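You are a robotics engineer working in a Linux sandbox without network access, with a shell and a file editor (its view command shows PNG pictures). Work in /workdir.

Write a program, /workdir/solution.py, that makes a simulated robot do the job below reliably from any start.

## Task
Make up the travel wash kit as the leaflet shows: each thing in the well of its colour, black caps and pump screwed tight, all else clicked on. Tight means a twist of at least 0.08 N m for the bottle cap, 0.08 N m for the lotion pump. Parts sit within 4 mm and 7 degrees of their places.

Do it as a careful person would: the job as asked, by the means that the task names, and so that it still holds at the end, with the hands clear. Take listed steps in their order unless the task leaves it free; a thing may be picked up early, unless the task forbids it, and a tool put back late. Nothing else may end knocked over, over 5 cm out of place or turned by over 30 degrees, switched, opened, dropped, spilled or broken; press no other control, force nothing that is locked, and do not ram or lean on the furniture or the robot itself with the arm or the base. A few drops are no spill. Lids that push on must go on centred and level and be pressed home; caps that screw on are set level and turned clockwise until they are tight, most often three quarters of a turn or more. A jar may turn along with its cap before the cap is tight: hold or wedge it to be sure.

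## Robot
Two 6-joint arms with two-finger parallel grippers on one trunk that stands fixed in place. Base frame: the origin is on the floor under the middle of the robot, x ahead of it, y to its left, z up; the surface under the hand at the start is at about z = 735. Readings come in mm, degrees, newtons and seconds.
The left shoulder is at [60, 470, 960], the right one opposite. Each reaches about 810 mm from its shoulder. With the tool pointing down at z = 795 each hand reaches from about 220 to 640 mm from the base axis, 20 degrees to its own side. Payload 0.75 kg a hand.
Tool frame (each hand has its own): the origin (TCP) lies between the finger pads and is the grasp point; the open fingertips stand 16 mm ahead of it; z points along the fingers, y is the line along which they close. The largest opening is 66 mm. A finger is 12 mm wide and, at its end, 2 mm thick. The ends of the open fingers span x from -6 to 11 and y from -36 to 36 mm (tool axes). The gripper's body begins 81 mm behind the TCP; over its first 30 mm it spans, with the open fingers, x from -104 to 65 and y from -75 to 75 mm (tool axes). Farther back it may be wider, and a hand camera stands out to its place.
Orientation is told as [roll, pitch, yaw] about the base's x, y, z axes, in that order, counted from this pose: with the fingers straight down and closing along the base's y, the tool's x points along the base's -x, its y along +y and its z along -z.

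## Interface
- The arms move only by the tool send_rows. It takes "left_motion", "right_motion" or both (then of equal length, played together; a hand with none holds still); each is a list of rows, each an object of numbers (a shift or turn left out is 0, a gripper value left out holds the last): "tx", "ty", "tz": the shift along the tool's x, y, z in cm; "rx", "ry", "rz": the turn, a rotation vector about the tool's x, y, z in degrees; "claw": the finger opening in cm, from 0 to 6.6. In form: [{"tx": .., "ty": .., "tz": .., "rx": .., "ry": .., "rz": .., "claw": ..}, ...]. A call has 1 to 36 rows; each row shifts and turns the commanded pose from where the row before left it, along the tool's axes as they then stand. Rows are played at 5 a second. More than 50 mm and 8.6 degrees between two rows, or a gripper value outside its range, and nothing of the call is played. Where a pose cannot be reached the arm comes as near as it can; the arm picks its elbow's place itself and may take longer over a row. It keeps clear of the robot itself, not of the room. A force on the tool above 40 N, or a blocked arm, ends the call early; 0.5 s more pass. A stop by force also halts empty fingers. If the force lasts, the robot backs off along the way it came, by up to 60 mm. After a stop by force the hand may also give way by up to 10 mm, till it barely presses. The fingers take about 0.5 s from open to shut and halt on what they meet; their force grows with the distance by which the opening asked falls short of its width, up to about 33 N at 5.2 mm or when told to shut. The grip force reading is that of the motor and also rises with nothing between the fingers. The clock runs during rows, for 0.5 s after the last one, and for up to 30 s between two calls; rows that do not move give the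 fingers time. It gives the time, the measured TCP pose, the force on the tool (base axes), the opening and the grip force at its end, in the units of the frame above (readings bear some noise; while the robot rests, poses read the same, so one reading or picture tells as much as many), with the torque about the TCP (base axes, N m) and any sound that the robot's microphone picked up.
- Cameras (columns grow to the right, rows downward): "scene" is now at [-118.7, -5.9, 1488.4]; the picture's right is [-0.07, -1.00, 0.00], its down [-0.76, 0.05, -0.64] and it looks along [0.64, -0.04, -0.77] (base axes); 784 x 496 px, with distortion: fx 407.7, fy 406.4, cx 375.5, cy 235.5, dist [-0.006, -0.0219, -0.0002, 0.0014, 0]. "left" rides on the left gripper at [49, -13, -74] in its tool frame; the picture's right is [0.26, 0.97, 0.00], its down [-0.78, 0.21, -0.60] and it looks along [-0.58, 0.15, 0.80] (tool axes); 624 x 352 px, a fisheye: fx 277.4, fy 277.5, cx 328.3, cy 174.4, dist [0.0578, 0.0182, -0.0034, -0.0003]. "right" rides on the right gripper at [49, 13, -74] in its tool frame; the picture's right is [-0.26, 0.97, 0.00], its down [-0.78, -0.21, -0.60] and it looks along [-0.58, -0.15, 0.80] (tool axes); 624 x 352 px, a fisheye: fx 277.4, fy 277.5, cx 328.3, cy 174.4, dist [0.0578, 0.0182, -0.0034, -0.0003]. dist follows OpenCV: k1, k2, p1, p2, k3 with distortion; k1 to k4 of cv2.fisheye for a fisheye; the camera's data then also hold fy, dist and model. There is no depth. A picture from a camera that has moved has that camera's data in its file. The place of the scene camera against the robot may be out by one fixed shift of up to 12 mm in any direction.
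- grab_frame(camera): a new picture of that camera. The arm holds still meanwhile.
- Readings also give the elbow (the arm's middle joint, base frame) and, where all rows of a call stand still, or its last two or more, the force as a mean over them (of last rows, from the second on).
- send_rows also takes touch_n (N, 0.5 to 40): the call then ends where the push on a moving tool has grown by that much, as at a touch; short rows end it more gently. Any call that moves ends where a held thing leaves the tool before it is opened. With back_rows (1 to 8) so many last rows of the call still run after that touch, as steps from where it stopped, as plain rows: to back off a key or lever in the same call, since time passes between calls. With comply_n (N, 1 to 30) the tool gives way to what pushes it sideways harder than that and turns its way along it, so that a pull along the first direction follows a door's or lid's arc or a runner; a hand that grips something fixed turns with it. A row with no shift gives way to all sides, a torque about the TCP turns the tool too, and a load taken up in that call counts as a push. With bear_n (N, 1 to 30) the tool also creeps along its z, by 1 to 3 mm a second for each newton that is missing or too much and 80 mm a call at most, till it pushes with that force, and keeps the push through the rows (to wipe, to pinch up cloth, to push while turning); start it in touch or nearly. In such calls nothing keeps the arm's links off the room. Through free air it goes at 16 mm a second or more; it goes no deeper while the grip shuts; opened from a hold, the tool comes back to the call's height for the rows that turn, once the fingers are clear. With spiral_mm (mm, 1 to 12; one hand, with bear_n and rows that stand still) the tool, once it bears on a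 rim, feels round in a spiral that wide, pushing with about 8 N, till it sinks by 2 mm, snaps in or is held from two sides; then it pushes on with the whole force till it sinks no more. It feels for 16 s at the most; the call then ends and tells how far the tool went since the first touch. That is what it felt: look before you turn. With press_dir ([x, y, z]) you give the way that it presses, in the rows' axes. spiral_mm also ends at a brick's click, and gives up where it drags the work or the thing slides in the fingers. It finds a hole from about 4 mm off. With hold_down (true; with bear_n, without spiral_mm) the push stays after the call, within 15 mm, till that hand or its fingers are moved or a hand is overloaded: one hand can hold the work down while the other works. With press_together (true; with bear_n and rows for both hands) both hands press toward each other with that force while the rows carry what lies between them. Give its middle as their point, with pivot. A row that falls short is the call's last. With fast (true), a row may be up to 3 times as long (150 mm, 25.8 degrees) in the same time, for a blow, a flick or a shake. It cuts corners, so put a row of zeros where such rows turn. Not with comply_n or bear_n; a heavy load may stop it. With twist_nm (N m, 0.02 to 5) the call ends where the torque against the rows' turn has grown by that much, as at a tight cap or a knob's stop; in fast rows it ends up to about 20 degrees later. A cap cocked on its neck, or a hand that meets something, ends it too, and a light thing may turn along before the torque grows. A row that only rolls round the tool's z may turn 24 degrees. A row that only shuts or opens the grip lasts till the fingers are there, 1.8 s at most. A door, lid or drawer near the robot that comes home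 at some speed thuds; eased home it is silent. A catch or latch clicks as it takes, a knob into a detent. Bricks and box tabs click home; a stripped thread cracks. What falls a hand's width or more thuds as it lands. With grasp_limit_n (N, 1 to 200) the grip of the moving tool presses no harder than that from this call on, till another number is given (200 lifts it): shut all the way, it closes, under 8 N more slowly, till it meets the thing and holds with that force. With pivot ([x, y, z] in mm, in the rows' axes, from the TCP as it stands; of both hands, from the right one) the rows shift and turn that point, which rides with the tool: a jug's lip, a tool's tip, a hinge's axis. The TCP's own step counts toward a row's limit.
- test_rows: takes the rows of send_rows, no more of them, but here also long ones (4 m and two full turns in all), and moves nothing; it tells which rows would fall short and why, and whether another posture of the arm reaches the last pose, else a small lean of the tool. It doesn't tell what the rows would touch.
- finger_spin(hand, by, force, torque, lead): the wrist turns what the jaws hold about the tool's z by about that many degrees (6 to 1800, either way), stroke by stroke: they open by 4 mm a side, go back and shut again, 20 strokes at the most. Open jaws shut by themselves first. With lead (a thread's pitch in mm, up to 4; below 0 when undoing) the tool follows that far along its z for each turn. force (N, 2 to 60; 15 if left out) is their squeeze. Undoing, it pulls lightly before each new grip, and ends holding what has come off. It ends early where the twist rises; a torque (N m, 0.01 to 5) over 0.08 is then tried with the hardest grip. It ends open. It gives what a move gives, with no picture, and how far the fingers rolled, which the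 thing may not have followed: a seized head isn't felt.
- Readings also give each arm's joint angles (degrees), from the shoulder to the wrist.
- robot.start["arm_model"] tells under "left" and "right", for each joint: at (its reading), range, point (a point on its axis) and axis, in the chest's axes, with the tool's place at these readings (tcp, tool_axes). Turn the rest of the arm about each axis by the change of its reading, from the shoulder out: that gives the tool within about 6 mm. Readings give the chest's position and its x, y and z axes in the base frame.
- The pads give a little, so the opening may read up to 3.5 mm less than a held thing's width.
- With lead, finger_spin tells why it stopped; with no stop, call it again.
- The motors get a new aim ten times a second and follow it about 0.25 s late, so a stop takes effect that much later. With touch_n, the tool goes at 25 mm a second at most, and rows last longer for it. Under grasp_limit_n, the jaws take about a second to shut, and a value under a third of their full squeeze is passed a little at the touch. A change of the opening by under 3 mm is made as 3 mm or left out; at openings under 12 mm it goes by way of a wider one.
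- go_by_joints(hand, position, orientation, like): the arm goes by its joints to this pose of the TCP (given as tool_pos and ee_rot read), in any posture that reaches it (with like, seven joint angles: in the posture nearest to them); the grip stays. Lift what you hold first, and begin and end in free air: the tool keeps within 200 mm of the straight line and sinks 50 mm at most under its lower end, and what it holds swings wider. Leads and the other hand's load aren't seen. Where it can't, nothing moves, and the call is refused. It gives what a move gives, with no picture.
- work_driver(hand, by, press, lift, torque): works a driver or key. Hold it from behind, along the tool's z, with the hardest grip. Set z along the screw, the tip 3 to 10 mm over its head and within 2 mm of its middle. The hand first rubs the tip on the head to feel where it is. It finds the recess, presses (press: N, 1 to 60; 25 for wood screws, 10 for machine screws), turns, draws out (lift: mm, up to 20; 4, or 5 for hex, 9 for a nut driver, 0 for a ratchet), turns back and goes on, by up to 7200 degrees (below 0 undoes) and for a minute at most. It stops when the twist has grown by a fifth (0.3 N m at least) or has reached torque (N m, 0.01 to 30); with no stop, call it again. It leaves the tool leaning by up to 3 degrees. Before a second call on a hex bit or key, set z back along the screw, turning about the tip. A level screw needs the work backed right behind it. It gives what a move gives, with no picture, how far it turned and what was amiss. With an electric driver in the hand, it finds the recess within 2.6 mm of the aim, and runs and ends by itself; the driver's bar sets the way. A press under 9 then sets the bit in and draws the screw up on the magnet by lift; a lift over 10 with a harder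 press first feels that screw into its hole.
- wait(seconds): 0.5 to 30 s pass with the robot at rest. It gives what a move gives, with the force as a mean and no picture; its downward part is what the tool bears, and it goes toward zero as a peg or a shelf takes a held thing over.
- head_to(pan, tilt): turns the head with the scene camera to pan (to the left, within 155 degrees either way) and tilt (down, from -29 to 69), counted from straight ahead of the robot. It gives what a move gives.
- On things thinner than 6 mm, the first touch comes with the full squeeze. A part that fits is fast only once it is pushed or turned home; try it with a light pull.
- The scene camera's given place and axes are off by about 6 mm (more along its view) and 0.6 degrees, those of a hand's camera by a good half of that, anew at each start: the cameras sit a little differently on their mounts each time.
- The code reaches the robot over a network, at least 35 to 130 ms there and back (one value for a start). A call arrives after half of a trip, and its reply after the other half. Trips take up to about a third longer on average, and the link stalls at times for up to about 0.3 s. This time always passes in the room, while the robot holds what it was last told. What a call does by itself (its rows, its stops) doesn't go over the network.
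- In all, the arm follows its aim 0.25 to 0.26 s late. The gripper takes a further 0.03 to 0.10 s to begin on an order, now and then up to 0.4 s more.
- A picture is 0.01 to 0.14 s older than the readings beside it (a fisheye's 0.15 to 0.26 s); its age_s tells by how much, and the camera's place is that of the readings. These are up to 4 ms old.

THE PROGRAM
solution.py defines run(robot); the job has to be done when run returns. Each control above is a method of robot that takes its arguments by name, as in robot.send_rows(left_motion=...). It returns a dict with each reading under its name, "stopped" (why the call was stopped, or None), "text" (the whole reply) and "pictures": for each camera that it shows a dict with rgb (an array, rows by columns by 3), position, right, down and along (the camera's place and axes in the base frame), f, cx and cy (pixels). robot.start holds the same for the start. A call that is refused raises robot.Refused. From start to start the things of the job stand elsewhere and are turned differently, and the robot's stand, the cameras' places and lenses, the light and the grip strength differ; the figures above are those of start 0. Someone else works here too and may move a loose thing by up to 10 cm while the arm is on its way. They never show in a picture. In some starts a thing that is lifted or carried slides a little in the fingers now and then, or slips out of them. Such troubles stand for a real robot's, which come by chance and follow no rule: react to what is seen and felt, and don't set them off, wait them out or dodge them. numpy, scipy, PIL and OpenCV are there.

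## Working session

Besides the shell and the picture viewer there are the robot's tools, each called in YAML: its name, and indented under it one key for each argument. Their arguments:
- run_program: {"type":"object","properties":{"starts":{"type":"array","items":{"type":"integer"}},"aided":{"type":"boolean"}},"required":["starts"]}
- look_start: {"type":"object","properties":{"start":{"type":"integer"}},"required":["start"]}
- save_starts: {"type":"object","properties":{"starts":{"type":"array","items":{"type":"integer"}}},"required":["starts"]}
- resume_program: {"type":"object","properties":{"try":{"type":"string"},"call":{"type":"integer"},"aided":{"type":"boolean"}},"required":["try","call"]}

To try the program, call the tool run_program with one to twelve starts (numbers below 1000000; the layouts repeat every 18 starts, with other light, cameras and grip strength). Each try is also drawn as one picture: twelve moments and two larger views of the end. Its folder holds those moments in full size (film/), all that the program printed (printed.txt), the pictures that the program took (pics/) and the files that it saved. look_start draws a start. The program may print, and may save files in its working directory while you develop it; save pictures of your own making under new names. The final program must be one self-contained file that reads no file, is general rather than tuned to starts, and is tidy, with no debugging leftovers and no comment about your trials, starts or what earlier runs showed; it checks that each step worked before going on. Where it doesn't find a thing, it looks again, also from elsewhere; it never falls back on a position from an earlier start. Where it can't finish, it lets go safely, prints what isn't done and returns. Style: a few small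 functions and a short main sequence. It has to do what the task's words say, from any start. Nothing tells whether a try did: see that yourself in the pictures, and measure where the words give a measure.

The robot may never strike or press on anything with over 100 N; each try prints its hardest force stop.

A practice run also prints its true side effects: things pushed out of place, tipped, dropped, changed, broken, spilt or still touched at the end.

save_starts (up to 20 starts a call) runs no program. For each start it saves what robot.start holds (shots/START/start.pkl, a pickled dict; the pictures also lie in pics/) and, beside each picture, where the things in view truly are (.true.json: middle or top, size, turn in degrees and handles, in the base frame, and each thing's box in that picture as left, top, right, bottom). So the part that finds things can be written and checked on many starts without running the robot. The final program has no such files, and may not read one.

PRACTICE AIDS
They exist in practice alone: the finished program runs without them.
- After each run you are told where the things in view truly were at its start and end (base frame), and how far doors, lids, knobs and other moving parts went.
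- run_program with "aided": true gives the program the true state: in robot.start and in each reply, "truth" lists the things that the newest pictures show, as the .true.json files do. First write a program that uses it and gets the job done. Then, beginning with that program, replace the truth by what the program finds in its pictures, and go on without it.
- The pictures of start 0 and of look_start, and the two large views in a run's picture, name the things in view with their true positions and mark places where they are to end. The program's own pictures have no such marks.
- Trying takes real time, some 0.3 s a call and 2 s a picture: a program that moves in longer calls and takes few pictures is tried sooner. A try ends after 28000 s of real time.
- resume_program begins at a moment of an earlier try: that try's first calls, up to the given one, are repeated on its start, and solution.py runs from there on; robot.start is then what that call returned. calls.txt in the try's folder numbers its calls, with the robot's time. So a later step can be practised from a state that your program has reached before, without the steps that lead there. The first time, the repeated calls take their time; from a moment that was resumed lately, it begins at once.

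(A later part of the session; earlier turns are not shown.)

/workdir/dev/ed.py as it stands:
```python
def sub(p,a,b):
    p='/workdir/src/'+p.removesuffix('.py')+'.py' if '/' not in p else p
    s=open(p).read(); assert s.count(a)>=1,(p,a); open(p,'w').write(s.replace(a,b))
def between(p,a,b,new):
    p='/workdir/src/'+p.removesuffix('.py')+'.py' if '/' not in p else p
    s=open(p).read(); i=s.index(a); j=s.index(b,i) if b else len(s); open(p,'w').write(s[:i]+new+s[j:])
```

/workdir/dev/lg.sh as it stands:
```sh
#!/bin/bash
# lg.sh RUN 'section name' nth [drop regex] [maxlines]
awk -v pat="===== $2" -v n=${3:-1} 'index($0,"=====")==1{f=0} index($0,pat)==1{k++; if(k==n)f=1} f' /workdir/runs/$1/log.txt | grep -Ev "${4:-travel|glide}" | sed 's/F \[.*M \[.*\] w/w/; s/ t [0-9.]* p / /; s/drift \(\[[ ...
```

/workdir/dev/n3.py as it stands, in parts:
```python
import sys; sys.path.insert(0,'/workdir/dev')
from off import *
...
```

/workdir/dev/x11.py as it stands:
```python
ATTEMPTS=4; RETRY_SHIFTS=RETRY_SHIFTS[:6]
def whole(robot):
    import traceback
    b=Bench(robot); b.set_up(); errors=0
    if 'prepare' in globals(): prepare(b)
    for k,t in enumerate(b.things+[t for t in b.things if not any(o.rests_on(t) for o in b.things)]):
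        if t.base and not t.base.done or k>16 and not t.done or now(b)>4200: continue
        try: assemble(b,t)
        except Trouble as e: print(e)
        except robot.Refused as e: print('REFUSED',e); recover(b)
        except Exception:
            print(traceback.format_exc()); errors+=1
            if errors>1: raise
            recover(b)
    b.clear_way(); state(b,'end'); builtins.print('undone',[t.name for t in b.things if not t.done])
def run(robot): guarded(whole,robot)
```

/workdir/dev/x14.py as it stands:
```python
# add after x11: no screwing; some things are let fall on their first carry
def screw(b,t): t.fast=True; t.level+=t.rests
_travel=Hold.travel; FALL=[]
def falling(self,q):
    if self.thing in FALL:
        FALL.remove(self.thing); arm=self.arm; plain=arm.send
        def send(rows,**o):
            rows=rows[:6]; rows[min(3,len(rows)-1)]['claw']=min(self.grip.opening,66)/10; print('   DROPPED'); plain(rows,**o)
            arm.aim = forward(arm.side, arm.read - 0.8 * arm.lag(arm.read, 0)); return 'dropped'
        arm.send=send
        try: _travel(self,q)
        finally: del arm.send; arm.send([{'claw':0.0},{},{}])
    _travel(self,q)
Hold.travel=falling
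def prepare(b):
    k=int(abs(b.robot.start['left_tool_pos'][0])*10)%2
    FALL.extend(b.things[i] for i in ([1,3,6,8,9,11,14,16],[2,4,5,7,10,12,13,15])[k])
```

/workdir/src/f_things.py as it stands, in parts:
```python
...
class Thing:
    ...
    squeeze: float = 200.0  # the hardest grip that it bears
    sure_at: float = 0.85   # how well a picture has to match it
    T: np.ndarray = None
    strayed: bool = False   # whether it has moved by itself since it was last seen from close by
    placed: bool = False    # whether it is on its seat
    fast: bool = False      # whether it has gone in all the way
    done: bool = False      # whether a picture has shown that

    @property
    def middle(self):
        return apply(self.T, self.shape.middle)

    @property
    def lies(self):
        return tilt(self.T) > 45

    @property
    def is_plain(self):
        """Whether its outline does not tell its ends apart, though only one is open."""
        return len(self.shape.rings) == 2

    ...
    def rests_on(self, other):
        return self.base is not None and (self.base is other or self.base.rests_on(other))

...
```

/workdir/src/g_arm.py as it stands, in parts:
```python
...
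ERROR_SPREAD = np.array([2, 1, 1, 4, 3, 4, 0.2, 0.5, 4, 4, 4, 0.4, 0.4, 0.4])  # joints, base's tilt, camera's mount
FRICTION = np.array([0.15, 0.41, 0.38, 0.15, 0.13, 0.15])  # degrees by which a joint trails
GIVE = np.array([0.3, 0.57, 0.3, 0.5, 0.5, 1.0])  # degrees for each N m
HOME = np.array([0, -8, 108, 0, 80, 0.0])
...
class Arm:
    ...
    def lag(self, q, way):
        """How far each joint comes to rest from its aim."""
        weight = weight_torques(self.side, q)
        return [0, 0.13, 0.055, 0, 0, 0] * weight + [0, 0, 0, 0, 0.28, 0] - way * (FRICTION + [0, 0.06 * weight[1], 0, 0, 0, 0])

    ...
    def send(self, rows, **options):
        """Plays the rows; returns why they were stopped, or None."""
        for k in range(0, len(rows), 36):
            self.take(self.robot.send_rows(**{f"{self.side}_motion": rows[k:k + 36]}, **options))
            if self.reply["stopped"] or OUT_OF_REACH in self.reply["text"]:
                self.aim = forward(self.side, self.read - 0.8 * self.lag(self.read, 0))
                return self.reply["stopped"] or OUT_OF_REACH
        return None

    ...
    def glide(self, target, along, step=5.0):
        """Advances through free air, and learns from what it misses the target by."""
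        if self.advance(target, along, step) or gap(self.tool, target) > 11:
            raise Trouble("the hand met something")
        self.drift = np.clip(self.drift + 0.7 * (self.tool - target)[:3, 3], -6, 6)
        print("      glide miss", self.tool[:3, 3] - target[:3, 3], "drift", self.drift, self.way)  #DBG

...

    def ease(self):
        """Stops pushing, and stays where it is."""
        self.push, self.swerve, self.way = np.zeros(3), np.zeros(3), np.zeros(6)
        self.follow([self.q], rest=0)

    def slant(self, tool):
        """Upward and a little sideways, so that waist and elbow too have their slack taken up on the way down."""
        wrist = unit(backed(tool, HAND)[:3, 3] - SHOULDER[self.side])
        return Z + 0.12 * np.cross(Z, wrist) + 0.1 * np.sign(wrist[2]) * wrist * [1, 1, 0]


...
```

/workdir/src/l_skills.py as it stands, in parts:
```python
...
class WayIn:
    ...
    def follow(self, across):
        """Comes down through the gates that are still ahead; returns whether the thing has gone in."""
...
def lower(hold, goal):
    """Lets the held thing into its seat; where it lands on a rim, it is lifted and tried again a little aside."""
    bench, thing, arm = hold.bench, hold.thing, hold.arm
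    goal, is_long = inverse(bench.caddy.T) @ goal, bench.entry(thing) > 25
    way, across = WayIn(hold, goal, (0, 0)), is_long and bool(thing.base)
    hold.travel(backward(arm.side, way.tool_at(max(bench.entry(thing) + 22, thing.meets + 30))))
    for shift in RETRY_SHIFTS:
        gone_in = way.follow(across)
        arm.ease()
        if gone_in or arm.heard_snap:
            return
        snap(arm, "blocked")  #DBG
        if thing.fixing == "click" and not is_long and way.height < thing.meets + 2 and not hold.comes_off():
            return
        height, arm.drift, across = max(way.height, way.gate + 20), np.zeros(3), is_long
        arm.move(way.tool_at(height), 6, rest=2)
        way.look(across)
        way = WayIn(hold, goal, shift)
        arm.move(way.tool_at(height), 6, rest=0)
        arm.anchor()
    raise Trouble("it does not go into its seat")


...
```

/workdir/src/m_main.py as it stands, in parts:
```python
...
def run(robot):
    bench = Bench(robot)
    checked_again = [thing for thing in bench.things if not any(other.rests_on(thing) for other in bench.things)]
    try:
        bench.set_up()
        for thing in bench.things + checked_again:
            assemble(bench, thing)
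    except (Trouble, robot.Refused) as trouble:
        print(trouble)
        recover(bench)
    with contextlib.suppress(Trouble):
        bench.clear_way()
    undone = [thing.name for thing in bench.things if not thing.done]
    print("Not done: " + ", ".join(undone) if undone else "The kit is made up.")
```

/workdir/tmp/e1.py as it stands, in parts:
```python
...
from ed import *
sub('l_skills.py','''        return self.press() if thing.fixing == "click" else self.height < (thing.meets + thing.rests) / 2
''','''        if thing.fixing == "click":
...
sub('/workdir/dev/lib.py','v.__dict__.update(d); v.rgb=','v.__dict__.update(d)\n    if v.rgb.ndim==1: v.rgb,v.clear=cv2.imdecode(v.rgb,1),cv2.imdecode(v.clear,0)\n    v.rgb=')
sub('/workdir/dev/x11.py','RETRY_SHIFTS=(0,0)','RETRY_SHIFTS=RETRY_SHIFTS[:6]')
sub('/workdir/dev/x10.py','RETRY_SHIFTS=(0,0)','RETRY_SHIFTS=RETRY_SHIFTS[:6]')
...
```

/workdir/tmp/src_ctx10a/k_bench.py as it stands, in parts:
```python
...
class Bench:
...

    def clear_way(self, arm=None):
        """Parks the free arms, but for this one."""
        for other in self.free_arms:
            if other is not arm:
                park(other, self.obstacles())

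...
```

```bash
cd /workdir && cat > /tmp/e4.py <<'E'
import sys; sys.path.insert(0,'/workdir/dev')
from ed import *
sub('g_arm','''FRICTION = np.array([0.15, 0.41, 0.38, 0.15, 0.13, 0.15])  # degrees by which a joint trails
''','''FRICTION = np.array([0.155, 0.465, 0.36, 0.11, 0.185, 0.155])  # degrees by which a joint trails
SAG = np.array([0, 0.156, 0.105, 0.4, 0.14, 0])  # degrees for each N m of weight_torques
SLACK = np.array([0, 0.3, 0.3, 0, 0, 0])  # the share of its friction that a joint leans on at rest
''')
sub('g_arm','''[0, 0.13, 0.055, 0, 0, 0] * weight + [0, 0, 0, 0, 0.28, 0] - way * (FRICTION + [0, 0.06 * weight[1], 0, 0, 0, 0])''','''SAG * weight - way * (FRICTION + [0, 0.078 * weight[1], 0, 0, 0, 0])''')
sub('g_arm','0.8 * self.lag(self.read, 0)','0.67 * self.lag(self.read, 0)')
sub('g_arm','self.drift + 0.7 * (','self.drift + 0.6 * (')
between('g_arm','    def ease(','    def slant','''    def ease(self):
        """Stops pushing, and stays where it is."""
        if self.push.any() or (self.way != SLACK).any():
            self.way, (self.push, self.drift, self.swerve) = SLACK, np.zeros((3, 3))
            self.follow([self.q], rest=0)

''')
sub('l_skills','height, arm.drift, across = max(way.height, way.gate + 20), np.zeros(3), is_long','height, across = max(way.height, way.gate + 20), is_long')
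sub('m_main','''    checked_again = [thing for thing in bench.things if not any(other.rests_on(thing) for other in bench.things)]
''','')
sub('m_main','bench.things + checked_again:','bench.things + bench.uppermost:  # those are checked once more at the end')
sub('k_bench','''    def clear_way(''','''    @property
    def uppermost(self):
        return list({thing.lowest: thing for thing in self.things}.values())

    def clear_way(''')
sub('/workdir/dev/x11.py','[t for t in b.things if not any(o.rests_on(t) for o in b.things)]','b.uppermost')
sub('/workdir/dev/x14.py','0.8 *','0.67 *')
E
python3 /tmp/e4.py; bash dev/lg.sh 030_start76 shampoo 1 'xxx' 32; bash dev/lg.sh 030_start76 conditioner 1 'xxx' 22
```

```text
===== shampoo bottle t 203.4 call 111 real 224
 travel right share 0/0 spare 1.0 needed 25.0 rows 12
 caddy [0. 0. 0.01] [ 0. 0. -0.] 0.92 432
 travel left share 0/0 spare 1.0 needed 23.6 rows 23
 see shampoo bottle [-1.3 -0.65 0.01] [-0.42 0.91 -6.56] 0.97 224 ^o 0
 plan shampoo bottle 2.1 left 24 w 34 49 179 -92 [540.35 66.34 741.01] True
 travel left share 0/0 spare 1.0 needed 23.4 rows 7
 see shampoo bottle [-0.32 -0.53 -0.74] [ 0.17 0.21 -0.66] 0.85 153 ^o 1
 glide miss [ 0.07 0.78 -0.6 ] d [ 0.05 0.54 -0.42]
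 see shampoo bottle [-0.42 -0.21 -0.47] [ 0.14 0.4 -0.95] 0.86 195 ^o 2
 glide miss [ 0.49 0.49 -0.39] d [ 0.39 0.88 -0.69]
 glide miss [ 0.74 -0.62 -0.1 ] d [ 0.91 0.45 -0.76]
 see shampoo bottle [-0.21 -0.25 -0.8 ] [ 0.77 0.34 -0.62] 0.85 195 ^o 3
 glide miss [ 1.06 -0.08 0.91] d [ 1.65 0.4 -0.12]
 glide miss [1.6 0.23 2.09] d [2.77 0.56 1.34]
 gripped [533.93 221.12 797.97] err [1.35 0.09 1.98] [-0.41 -0.9 0.11] w 33.3 33.2 
 see shampoo bottle [-0.42 -0.11 0.04] [-0.03 0.65 -0.17] 0.9 171 ^o 4
 travel left share 0/0.15 spare 1.0 needed 25.0 rows 29
 see shampoo bottle [ 1.32 0.07 -1.96] [ 0.16 -1.56 0.01] 0.49 102 ^o 5
 see shampoo bottle [ 2.64 0.18 -3.73] [ 0.35 -2.76 -0.11] 0.95 196 ^o 6
 SLID
 caddy [ 0.9 -0.52 -0.11] [-0.03 0.01 0.05] 1.0 65
 #o 7 blocked
 travel right share 0/0 spare 1.0 needed 24.8 rows 22
 caddy [-0.59 0.88 0.38] [-0. -0.03 -0.16] 1.0 312
 travel right share 0/1 spare 1.0 needed 24.9 rows 36
 caddy [-0.19 -0.24 -0.14] [-0.02 0.03 0.05] 0.99 393
 travel right share 0/0.15 spare 1.0 needed 25.0 rows 29
 see shampoo bottle [-0.17 0.38 1.67] [-0.13 0.49 0.26] 0.84 171 ^o 8
 travel right share 0/0 spare 1.0 needed 25.0 rows 20
 caddy [ 0.14 0.12 -0.27] [ 0.01 -0. -0.02] 1.0 369

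===== conditioner bottle t 337.9 call 181 real 338
 travel left share 0/0 spare 1.0 needed 25.0 rows 24
 travel right share 0/0 spare 1.0 needed 25.0 rows 22
 caddy [-0.29 -0.24 0.14] [ 0.03 -0. 0.08] 0.88 412
 search shampoo bottle NONE
 search shampoo bottle NONE
 travel left share 0/0 spare 1.0 needed 25.0 rows 13
 travel left share 0/0 spare 1.0 needed 25.0 rows 10
 travel left share 0/0 spare 1.0 needed 25.0 rows 10
 travel left share 0/0 spare 1.0 needed 25.0 rows 10
 travel left share 0/0 spare 1.0 needed 25.0 rows 27
 travel right share 0/0 spare 1.0 needed 25.0 rows 9
 travel right share 0/0 spare 1.0 needed 25.0 rows 10
 search shampoo bottle NONE
 search shampoo bottle NONE
 travel right share 0/0 spare 1.0 needed 25.0 rows 12
 travel left share 0/0 spare 1.0 needed 25.0 rows 14
 see conditioner bottle [ 0.06 -0.02 -0.09] [ 0.02 0.04 -0.14] 0.99 229 ^o 9
 plan conditioner bottle 6.4 left 48 w 34 49 -129 -92 [538.12 0.38 741. ] True
 travel left share 0/0 spare 1.0 needed 25.0 rows 11
 see conditioner bottle [ 0.71 -2.41 -0.22] [-0.79 0.05 0.38] 0.91 124 ^o 10
```

```bash
cd /workdir && ls && wc -l src/*
```

```text
dev
pics
runs
shots
solution.py
src
start0
tmp
   151 src/a_geometry.py
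   220 src/b_view.py
    70 src/c_caddy.py
    35 src/d_hand.py
    86 src/e_solid.py
   103 src/f_things.py
   144 src/f_tsearch.py
   182 src/g_arm.py
   109 src/h_room.py
    67 src/i_calib.py
   160 src/j_plan.py
   189 src/k_bench.py
   339 src/l_skills.py
   153 src/m_main.py
  2008 total
```

```bash
cd /workdir && cat src/m_main.py src/l_skills.py
```

```text
# ---------------------------------------------------------------- the job

ATTEMPTS = 6


def find_attitude(bench, thing):
    """Looks from two sides at a thing that has strayed, to see how it rests."""
    def fit_from(prior):
        rough = fit_loose(thing, views, prior, (12, 8, 5), colour=thing.colour, blockers=bench.blockers(thing))[0]
        return fit_loose(thing, views, prior, (4, 3, 2), blockers=bench.blockers(thing), start=rough)

    spot = thing.middle * [1, 1, 0]
    views = [bench.look_at(thing.middle, 170, [turn(Z, yaw) @ (X - 1.3 * Z)], looks=ALL_LOOKS) for yaw in (-45, 45)]
    rolls = (0, 90, 180, 270) if thing.shape is HEAD else (0, 22, 45, 68) if thing.square else (0,)
    poses = [shifted(T, spot) for angle, roll in itertools.product(thing.tilts, rolls) for T in resting_poses(thing, angle, roll)[::2]]
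    fitted = max(map(fit_from, [thing.T, *poses]), key=lambda f: worth(f) + 0.08 * (abs(tilt(f[0]) - thing.tilts[0]) < 10))
    report(views[-1], thing, thing.T, fitted); print("   ATTITUDE", round(tilt(fitted[0])), round(worth(fitted), 2)); tr(bench, thing.name, z=0)  #DBG
    if worth(fitted) < FOUND:
        thing.T, bench.ours = None, bench.ours & (np.linalg.norm(TABLE - spot, axis=2) > 8)
        raise Trouble("it is not where it seemed to be")
    thing.T, thing.strayed = labels_along_y(thing, fitted[0], views) if thing.square else fitted[0], False
    if (thing.is_plain or thing.shape is POT) and not thing.lies:
        is_open = min(hollowness(thing.end_for_end, thing.shape.radius, view) for view in views) > 0.3
        thing.T = thing.end_for_end if is_open == thing.is_plain else thing.T
        print("   open", is_open)  #DBG


def find_open_end(bench, thing):
    """Looks along a lying cap or cover, from its other end too if need be, and puts its frame at the open end."""
    ends, ways = [], (1, -1)
    while len(ends) < 2 and all(0.1 < hollow < 0.42 or thing.shape is not TUBE for hollow, _ in ends):
        view = bench.look_at(thing.middle, 180, [way * thing.T[:3, 2] - 0.8 * Z for way in ways], looks=ALL_LOOKS)
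        locate(bench, thing, [view], thing.T, 12)
        thing.T, ways = min(thing.T, thing.end_for_end, key=lambda T: gap(T, view.T)), (-1,)
        ends.append((hollowness(thing.T, thing.shape.radius, view), thing.T))
        print("   hollow", ends[-1][0], "sight", unit(thing.middle - view.eye) @ thing.T[:3, :3])  #DBG
    hollow, thing.T = max(ends, key=lambda end: end[0])
    thing.T = thing.T if hollow > 0.1 else thing.end_for_end


def find_labels(bench, bottle):
    """Looks at a bottle from close by to see how it is turned and which faces bear its labels."""
    view = bench.look_at(bottle.middle, 190, [bottle.T[:3, :3] @ turn(Z, yaw) @ [1, 0.3, -1.1] for yaw in range(0, 360, 90)])
    bottle.T = outline_match(bottle, bottle.T, [view], bench.blockers(bottle))[0]
    locate(bench, bottle, [view], bottle.T, 6)
    bottle.T = labels_along_y(bottle, bottle.T, [view])


def put_in(bench, thing):
    """Carries the thing from the table to its seat, with a stop on the way where one grip can't do it."""
    if thing.T is None:
        raise Trouble("it is nowhere to be seen")
    if thing.strayed:
        find_attitude(bench, thing)
    if thing.is_plain and abs(tilt(thing.T) - 90) < 45:
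        find_open_end(bench, thing)
    if thing.square and not thing.lies:
        find_labels(bench, thing)
    for _ in range(3):
        grip, goal, final = plan_carry(bench, thing)
        hold = take(bench, thing, grip)
        if final:
            break
        set_down(hold, goal)
    else:
        raise Trouble("no grip reaches both it and its place")
    lower(hold, goal)
    hold.let_go()
    thing.fast = thing.fixing == "well" or thing.fixing == "click" and hold.arm.heard_snap
    thing.placed, thing.T = True, shifted(bench.own_seat(thing), thing.rests * (thing.fixing == "screw") * Z)


def is_home(bench, thing):
    """Looks at a thing in the caddy, from other sides too if need be, and returns whether it sits right down in its seat."""
    views, seen = [], 0
    for aside in (-0.5, 0.5, 0):
        bench.add_view(views, thing.middle, [bench.caddy.T[:3, :3] @ [aside, 1, -0.8]])
        if thing.base:
            bench.see_stack(thing.base, views)
        seat = bench.own_seat(thing)
        starts = [shifted(seat, z * Z) for z in np.arange(0, min(thing.meets, 26) + 3, 3)]
        seen += bench.see(thing, views, seat, (0.5, 0.5, 4, 1.5, 1.5, thing.square), starts=starts)
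        print("   INSPECT", thing.name, bool(seen), (thing.T - seat)[:3, 3], round(tilt(thing.T), 1)); tr(bench, thing.name)  #DBG
        if seen and gap(thing.T, seat) < (2.5 if thing.fast else 1) and tilt(thing.T) < 6:
            return True
    if not seen:
        thing.placed, thing.fast, thing.T = False, False, None
        raise Trouble("it is not in its seat")
    return False


def recover(bench):
    """Puts back what a hand holds and takes the hands away."""
    hold = bench.hold
    if hold:
        hold.arm.ease()
        for _ in range(3):
            with contextlib.suppress(Trouble):
                hold.arm.move(shifted(hold.arm.tool, 20 * Z), 8, rest=0)
        try:
            if not hold.is_lost:
                set_down(hold, hold.taken_from)
        except Trouble as trouble:
            print("   recover:", trouble)  #DBG
            with contextlib.suppress(Trouble):
                tool = hold.arm.tool
                hold.arm.sink(lambda height: shifted(tool, height * Z), -Z, TOUCH, -200)
    if bench.hold:
        hold.thing.T = None
        hold.thing.tilts = (90,) if hold.thing.shape is HEAD else hold.thing.tilts
    bench.hold = bench.helper = None
    for arm in bench.arms:
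        if not is_parked(arm):
            with contextlib.suppress(Trouble):
                withdraw(arm, arm.width + 12)


def assemble(bench, thing):
    """Gets one thing home; one that sits wrong is driven home once more, and then put in anew."""
    thing.done, misfits = False, 0
    for attempt in range(ATTEMPTS):
        try:
            bench.survey(closely=attempt > 1)
            if not thing.placed:
                put_in(bench, thing)
            elif attempt:
                is_home(bench, thing)
            if not thing.fast:
                (screw if thing.fixing == "screw" else push_home)(bench, thing)
            if is_home(bench, thing):
                thing.fast = thing.done = True
                return
            misfits += 1
            thing.placed, thing.fast = bool(misfits % 2), False
        except Trouble as trouble:
            print(f"{thing.name}: {trouble}")
            recover(bench)
    raise Trouble(f"{thing.name}: given up")


def run(robot):
    bench = Bench(robot)
    try:
        bench.set_up()
        for thing in bench.things + bench.uppermost:  # those are checked once more at the end
            assemble(bench, thing)
    except (Trouble, robot.Refused) as trouble:
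        print(trouble)
        recover(bench)
    with contextlib.suppress(Trouble):
        bench.clear_way()
    undone = [thing.name for thing in bench.things if not thing.done]
    print("Not done: " + ", ".join(undone) if undone else "The kit is made up.")
# ---------------------------------------------------------------- taking and putting

RETRY_SHIFTS = [(0, 0), (1, 0), (-1, 0), (0.5, 0.9), (-0.5, -0.9), (2, 0), (-2, 0), (0, 0)]
TOUCH, PRESS, HARD_PRESS = 2.0, 9.0, 16.0  # N, on top of the joints' friction


def side_view(arm, tool, obstacles, sides=(45, -45, 0), load=FINGERTIP[None]):
    """Joint angles for a look from beside the way in to tool."""
    poses = np.array([shifted(tool @ pose([0, aside, -65]), up * Z) for aside in sides for up in (10, 30, 50)] + [backed(tool, 55)])
    q = backward(arm.side, poses, backward(arm.side, tool))
    room = np.minimum(hand_room(poses, 66, obstacles), clearances(poses, load[None], obstacles))
    return q[np.argmin(posture_cost(q) + 12 * np.exp(-room / 8) + 0.4 * np.arange(len(poses)))]


def locate(bench, thing, views, prior, reach=8):
    """Brings a thing that stands free to where the views show it; the last one has to show it by itself."""
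    def fit_from(T, reach, colour):
        T = fit_loose(thing, views[-1:], prior, (reach, 6), colour=colour, blockers=blockers, start=T)[0]
        return fit_loose(thing, views[-1:], prior, (4, 3, 2), blockers=blockers, start=T)

    blockers = bench.blockers(thing)
    starts = [shifted(thing.T, reach / 2 * np.array([x, y, 0])) for x, y in itertools.product((0, -1, 1), repeat=2)]
    fitted = best_fit((fit_from(T, *way) for way in ((reach, None), (reach, thing.colour), (5, None)) for T in starts), CERTAIN)
    report(views[-1], thing, prior, fitted)  #DBG
    if worth(fitted) < FOUND:
        thing.T = thing.T if thing.placed else None
        raise Trouble("it is not where it was")
    thing.T = fit_loose(thing, views, prior, (6, 4, 3, 2), blockers=blockers, start=fitted[0])[0]


def shut(thing, grip):
    grip.arm.send([{"claw": 0.0}, {}, {}], grasp_limit_n=thing.squeeze)
    show(grip.arm, "   gripped", thing.T @ grip.hand)  #DBG
    if abs(grip.arm.width - grip.width + 1.5) > 4:
        raise Trouble("the fingers did not close on it")


def withdraw(arm, width):
    arm.ease()
    arm.send([{"claw": min(width, 66) / 10}, {}])
    arm.move(backed(arm.tool, 45), 10, rest=0)


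def close_in(bench, thing, grip, over=0.0):
    """Brings the open fingers to the grip, or so far over it, looking at the thing on the way."""
    arm, prior, views, grip.arm.heard_snap = grip.arm, thing.T, [], False
    bench.clear_way(arm)
    travel(arm, side_view(arm, prior @ grip.hand, bench.obstacles()), bench.obstacles(), width=grip.opening)
    for backs in ((45,), (22, 14), (6, 0)):
        views.append(arm.look())
        locate(bench, thing, views, prior, 12 if len(views) == 1 else 8)
        if len(views) < 3:
            R = turn(Z, to_rotvec((thing.T @ inverse(prior))[:3, :3])[2]) @ (prior @ grip.hand)[:3, :3]
        tool = pose(apply(thing.T @ grip.hand, FINGERTIP) - R @ FINGERTIP + over * Z, R)
        if len(views) == 1:
            arm.move(backed(tool, 55))
        for back in backs:
            arm.glide(backed(tool, back), tool[:3, 2], 7)
    return shifted(tool, -over * Z)


class Hold:
    """A thing in the fingers of an arm, which have centred it and lined it up with their faces."""

    def __init__(self, bench, thing, grip):
        self.bench, self.thing, self.grip, self.arm, self.taken_from = bench, thing, grip, grip.arm, thing.T
        found = inverse(grip.arm.tool) @ thing.T
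        axis = unit(found[:3, 2] * [1, 0, 1])
        self.pinch = pose(FINGERTIP, np.column_stack([np.cross(Y, axis), Y, axis]))
        spin = heading(self.pinch[:3, :3].T @ found[:3, 0])
        height = apply(inverse(found), FINGERTIP)[2]
        origin = apply(found, height * Z) * [1, 0, 1] - height * axis
        self.as_taken = spun(pose(origin, self.pinch[:3, :3]), 90 * round(spin / 90) if grip.on_flats else spin)
        self.held = self.settled = self.as_taken

    @property
    def is_lost(self):
        return self.arm.width < self.grip.width / 2

    def check(self, views, spread=(0.4, 0.4, 0.6, 0.4, 0.8)):
        """Finds how the thing lies in the fingers now."""
        tool, thing, view = self.arm.tool, self.thing, views[-1]
        thing.T, pinch = tool @ self.held, tool @ self.pinch
        if self.is_lost:
            raise Trouble("it slipped out of the fingers")
        spread = (*spread, 2 if thing.square and not self.grip.on_flats else 0.3)
        stayed = self.bench.see(thing, views, tool @ self.settled, spread, pinch)
        T, outline = thing.T, thing.outline(apply(inverse(thing.T), view.eye))[:, 0]
        slid = [nudged(pinch, (x, 0, z, 0, angle, 0)) @ inverse(self.pinch) @ held for held in (self.held, self.as_taken)
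                for angle, x, z in itertools.product((0, -12, 12), (0, -5, 5), (0, -4, 4, -8, -12, -16))]
        if stayed < CERTAIN - 0.05 and self.bench.see(thing, views, T, np.maximum(spread, (2, 0, 6, 0, 5, 0)), pinch, slid, max(stayed + 0.08, FOUND)):
            moved = np.linalg.norm(view.pixels(apply(thing.T, outline)) - view.pixels(apply(T, outline)), axis=1)
            if len(views) > 1 or not stayed or np.average(moved, weights=view.sees(apply(T, outline)) + 1e-6) > 4.5:
                T, self.settled = thing.T, inverse(tool) @ thing.T
                print("      SLID")  #DBG
        elif not stayed:
            raise Trouble("it is not in the fingers as it should be")
        thing.T, self.held = T, inverse(tool) @ T

    def tool_for(self, T):
        return T @ inverse(self.held)

    @property
    def load(self):
        return apply(self.held, self.thing.shape.hull())

    def travel(self, q):
        travel(self.arm, q, self.bench.obstacles(self.thing), self.load)

    def comes_off(self):
        """Lifts the thing a little off its base; where that comes along, both are set down again."""
        lowest, tool, before = self.thing.lowest, self.arm.tool, self.arm.look()
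        self.thing.T = tool @ self.held
        points = apply(lowest.T, lowest.outline(apply(inverse(lowest.T), before.eye))[:, 0] * [0.85, 0.85, 1])
        points = points[before.sees(points) & unblocked(before, points, [self.thing, self.bench.caddy])]
        self.arm.move(shifted(tool, 0.6 * lowest.meets * Z), 4, rest=2)
        colours = [sample(view.rgb, before.pixels(points)) for view in (before, self.arm.look())]
        changed = np.abs(np.log((colours[0] + 10) / (colours[1] + 10))).max(1) > 0.25
        print("      PULL changed", changed.mean(), len(changed))  #DBG
        comes_along = changed.sum() < 0.2 * len(changed)
        if comes_along:
            self.arm.sink(lambda height: shifted(tool, height * Z), -Z, TOUCH)
        return not comes_along

    def let_go(self):
        self.thing.T, self.bench.hold = self.arm.tool @ self.held, None
        withdraw(self.arm, self.grip.opening)


def take(bench, thing, grip):
    close_in(bench, thing, grip)
    shut(thing, grip)
    hold = bench.hold = Hold(bench, thing, grip)
    if thing.base and gap(thing.T, bench.seat(thing)) < thing.meets + 3 and not hold.comes_off():
        hold.let_go()
        thing.placed = True
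        raise Trouble("it does not come off again")
    grip.arm.move(shifted(grip.arm.tool, 50 * Z), 8, rest=2)
    hold.check([grip.arm.look()], (0.7, 0.5, 0.7, 0.4, 0.8))
    hold.settled = hold.held
    return hold


def set_down(hold, goal):
    """Puts the held thing down outside the caddy."""
    arm = hold.arm
    hold.travel(backward(arm.side, shifted(hold.tool_for(goal), 35 * Z)))
    with contextlib.suppress(Trouble):
        hold.check([arm.look()])
    target = hold.tool_for(goal)
    for height in (20, 12, 6):
        arm.glide(shifted(target, height * Z), -Z)
    arm.sink(lambda height: shifted(target, height * Z), -Z, TOUCH / 2)
    hold.let_go()
    hold.thing.T = pose([*hold.thing.T[:2, 3], goal[2, 3]], goal[:3, :3])


class WayIn:
    """The way along which a held thing goes into its seat, with the tool's axes kept as they are at its beginning.

    Its gates are the heights over the seat at which the thing may land on a rim.
    """

    def __init__(self, hold, goal, shift):
        self.hold, self.bench, self.thing, self.arm, self.views = hold, hold.bench, hold.thing, hold.arm, []
        tool = hold.tool_for(pose(self.bench.seat(self.thing)[:3, 3], turn(Z, heading((self.bench.caddy.T @ goal)[:3, 0]))))
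        self.axes, self.slant = tool[:3, :3], self.arm.slant(tool)
        self.shift = self.thing.play * (shift[0] * np.cross(Z, tool[:3, 1]) + shift[1] * tool[:3, 1])
        entry, meets = self.bench.entry(self.thing), self.thing.meets
        self.gates = [entry, meets] if entry > meets + 12 else [meets]
        self.gate = self.gates[0]

    @property
    def tip(self):
        """The point of the thing that comes to the gate."""
        return max(self.thing.shape.low, -self.gate) * Z

    def tool_at(self, height):
        point = apply(self.bench.seat(self.thing), height * Z + self.tip) + np.clip(height - self.gate, 0, 16) * (self.slant - Z)
        if self.thing.shape is TUBE:  # the bristles stand out to one side
            point += self.thing.base.T[:3, 1] * BRISTLES[3] * np.clip(height / 40, 0, 1)
        return pose(point + self.shift - self.axes @ apply(self.hold.held, self.tip), self.axes)

    @property
    def height(self):
        return self.arm.height(self.tool_at)

    def look_past(self):
        """Finds the thing and the caddy with the camera of the hand that holds it; returns whether that can be done."""
        bench, base, view = self.bench, self.thing.base, self.arm.look()
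        self.hold.check([view])
        if bench.see_caddy(view, earlier=self.views) or base and bench.see_caddy_by(base.lowest, view, self.views):
            self.views.append(view)
        return view in self.views

    def look_across(self):
        """Finds the thing and the caddy with the other hand's camera, from two sides."""
        bench, thing = self.bench, self.thing
        thing.T, bench.helper, self.views = self.arm.tool @ self.hold.held, self.arm, []
        point = apply(bench.seat(thing), self.gate * Z + self.tip)
        for yaw in (35, -35):
            sights = [turn(Z, heading(point - SHOULDER[arm.side]) + yaw) @ (X - 0.7 * Z) for arm in bench.free_arms]
            bench.add_view(self.views, point, sights, ALL_LOOKS)
        bench.clear_way()
        self.hold.check(self.views, (3, 3, 3, 1, 2))
        bench.helper = None

    def look(self, across):
        if across or not self.look_past():
            self.look_across()
        if self.thing.base:
            self.bench.see_stack(self.thing.base, self.views)

    def follow(self, across):
        """Comes down through the gates that are still ahead; returns whether the thing has gone in."""
        thing, arm = self.thing, self.arm
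        for self.gate in [gate for gate in self.gates if gate < self.height]:
            for heights in ((15, 9), (5.5, 3.5, 1.5)):
                self.look(across)
                if tilt(thing.T) > 2.5:
                    return False
                for height in heights:
                    arm.glide(self.tool_at(min(self.gate + height, self.height - 1)), -self.slant)
            rests = thing.rests if self.gate == thing.meets else self.gate - 7.5
            arm.sink(self.tool_at, -self.slant, TOUCH, rests - 6 * (self.gate == thing.meets))
            if self.height > max(rests + 2.5, self.gate - 5):
                return False
        if thing.fixing == "click":
            arm.sink(self.tool_at, -self.slant, PRESS, -3)
        return thing.meets - thing.rests > 3


def lower(hold, goal):
    """Lets the held thing into its seat; where it lands on a rim, it is lifted and tried again a little aside."""
    bench, thing, arm = hold.bench, hold.thing, hold.arm
    goal, is_long = inverse(bench.caddy.T) @ goal, bench.entry(thing) > 25
    way, across = WayIn(hold, goal, (0, 0)), is_long and bool(thing.base)
    hold.travel(backward(arm.side, way.tool_at(max(bench.entry(thing) + 22, thing.meets + 30))))
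    for shift in RETRY_SHIFTS:
        gone_in = way.follow(across)
        arm.ease()
        if gone_in or arm.heard_snap:
            return
        snap(arm, "blocked")  #DBG
        if thing.fixing == "click" and not is_long and way.height < thing.meets + 2 and not hold.comes_off():
            return
        height, across = max(way.height, way.gate + 20), is_long
        arm.move(way.tool_at(height), 6, rest=2)
        way.look(across)
        way = WayIn(hold, goal, shift)
        arm.move(way.tool_at(height), 6, rest=0)
        arm.anchor()
    raise Trouble("it does not go into its seat")


def push_home(bench, thing):
    """Sets the fingertips on a thing that has not gone in all the way, and pushes it down."""
    grip = plan_push(bench, thing)
    arm, tool = grip.arm, close_in(bench, thing, grip, 3)
    arm.send([{"claw": grip.width / 10}, {}, {}], grasp_limit_n=thing.squeeze)
    arm.sink(lambda height: shifted(tool, height * Z), -Z, HARD_PRESS if thing.base else PRESS / 2, -thing.meets - 6)
    snap(arm, "pushed")  #DBG
    withdraw(arm, grip.opening)
    thing.fast = arm.heard_snap or thing.fixing == "well"


# ---------------------------------------------------------------- screwing

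PITCH = 3.0
TIGHT = 0.12  # N m more than an easy stroke reads


def hold_caddy(bench, arm, tool):
    """Bears on the caddy with shut fingers."""
    on_caddy, arm.heard_snap = inverse(bench.caddy.T) @ tool, False
    bench.clear_way(arm)
    travel(arm, backward(arm.side, backed(tool, 55), backward(arm.side, tool)), bench.obstacles(), width=0)
    bench.see_caddy(arm.look())
    tool = bench.caddy.T @ on_caddy
    for back in (30, 15, 5):
        arm.glide(backed(tool, back), tool[:3, 2], 7)
    arm.sink(lambda height: shifted(tool, height * Z), -Z, PRESS * 0.7)
    bench.helper = arm


def swing(arm, T, hand, angles, sinks=0.0, **options):
    """Carries the hand, whose pose is given in the frame T, through these turns about its axis."""
    path = [arm.q]
    for angle, depth in zip(angles, np.linspace(0, sinks, len(angles))):
        path.append(backward(arm.side, shifted(spun(T, angle), -depth * Z) @ hand, path[-1]))
    if not within_reach(np.array(path[1:])).all() or arm.follow(path[2:], **options):
        raise Trouble("the hand cannot turn it")


def stroke(arm, T, hand, angle, sinks, push=3.5):
    """Turns the hand clockwise, bearing down lightly; returns the twist that is read at the end."""
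    arm.push = -push * Z
    arm.follow([arm.q], rest=0)
    swing(arm, T, hand, np.linspace(0, -angle, int(angle / 5) + 2), sinks, rest=0)
    twist = arm.reply[f"{arm.side}_moment"][2]
    show(arm, f"   stroke {angle:.0f}", shifted(spun(T, -angle), -sinks * Z) @ hand)  #DBG
    arm.ease()
    return twist


def return_stroke(bench, thing, grip, angle):
    """Lets go of the thing and brings the fingers back round it."""
    arm = grip.arm
    arm.send([{"claw": grip.opening / 10}])
    swing(arm, thing.T, backed(grip.hand, 7), np.linspace(-angle, 0, int(angle / 7) + 2), rest=2)
    bench.see(thing, [arm.look()], thing.T, (2, 2, 1, 0, 0, 0))
    arm.glide(thing.T @ grip.hand, (thing.T @ grip.hand)[:3, 2], 7)


def screw(bench, thing):
    """Turns the thing on, in short strokes toward the end of its thread, until two of them have found it tight."""
    helper, corner, grip, first, span = plan_strokes(bench, thing)
    hold_caddy(bench, helper, corner)
    left = np.clip((thing.T - bench.seat(thing))[2, 3], 0, thing.rests) * 360 / PITCH
    thing.T = spun(pose(thing.T[:3, 3]), first)
    close_in(bench, thing, grip)
    thing.T = spun(pose(thing.T[:3, 3]), first)
    angle, tight = 30, 0
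    easy = [stroke(grip.arm, thing.T, grip.hand, angle, 0, push=0)]
    while tight < 2:
        if left < -360:
            raise Trouble("it does not get tight")
        return_stroke(bench, thing, grip, angle)
        shut(thing, grip)
        angle = np.clip(left + 40, 30, span)
        sinks = np.clip(left + 60, 0, angle) * PITCH / 360
        twist = stroke(grip.arm, thing.T, grip.hand, angle, sinks)
        left, thing.T = left - angle, shifted(thing.T, -sinks * Z)
        tight += left < 100 and twist > np.median(easy) + TIGHT
        easy += [twist] * int(left > 0)
        print("      left", round(left), twist > np.median(easy) + TIGHT); tr(bench, thing.name, thing.base.name, "caddy")  #DBG
    withdraw(grip.arm, grip.opening)
    withdraw(helper, 0)
    bench.helper, thing.fast = None, True
```

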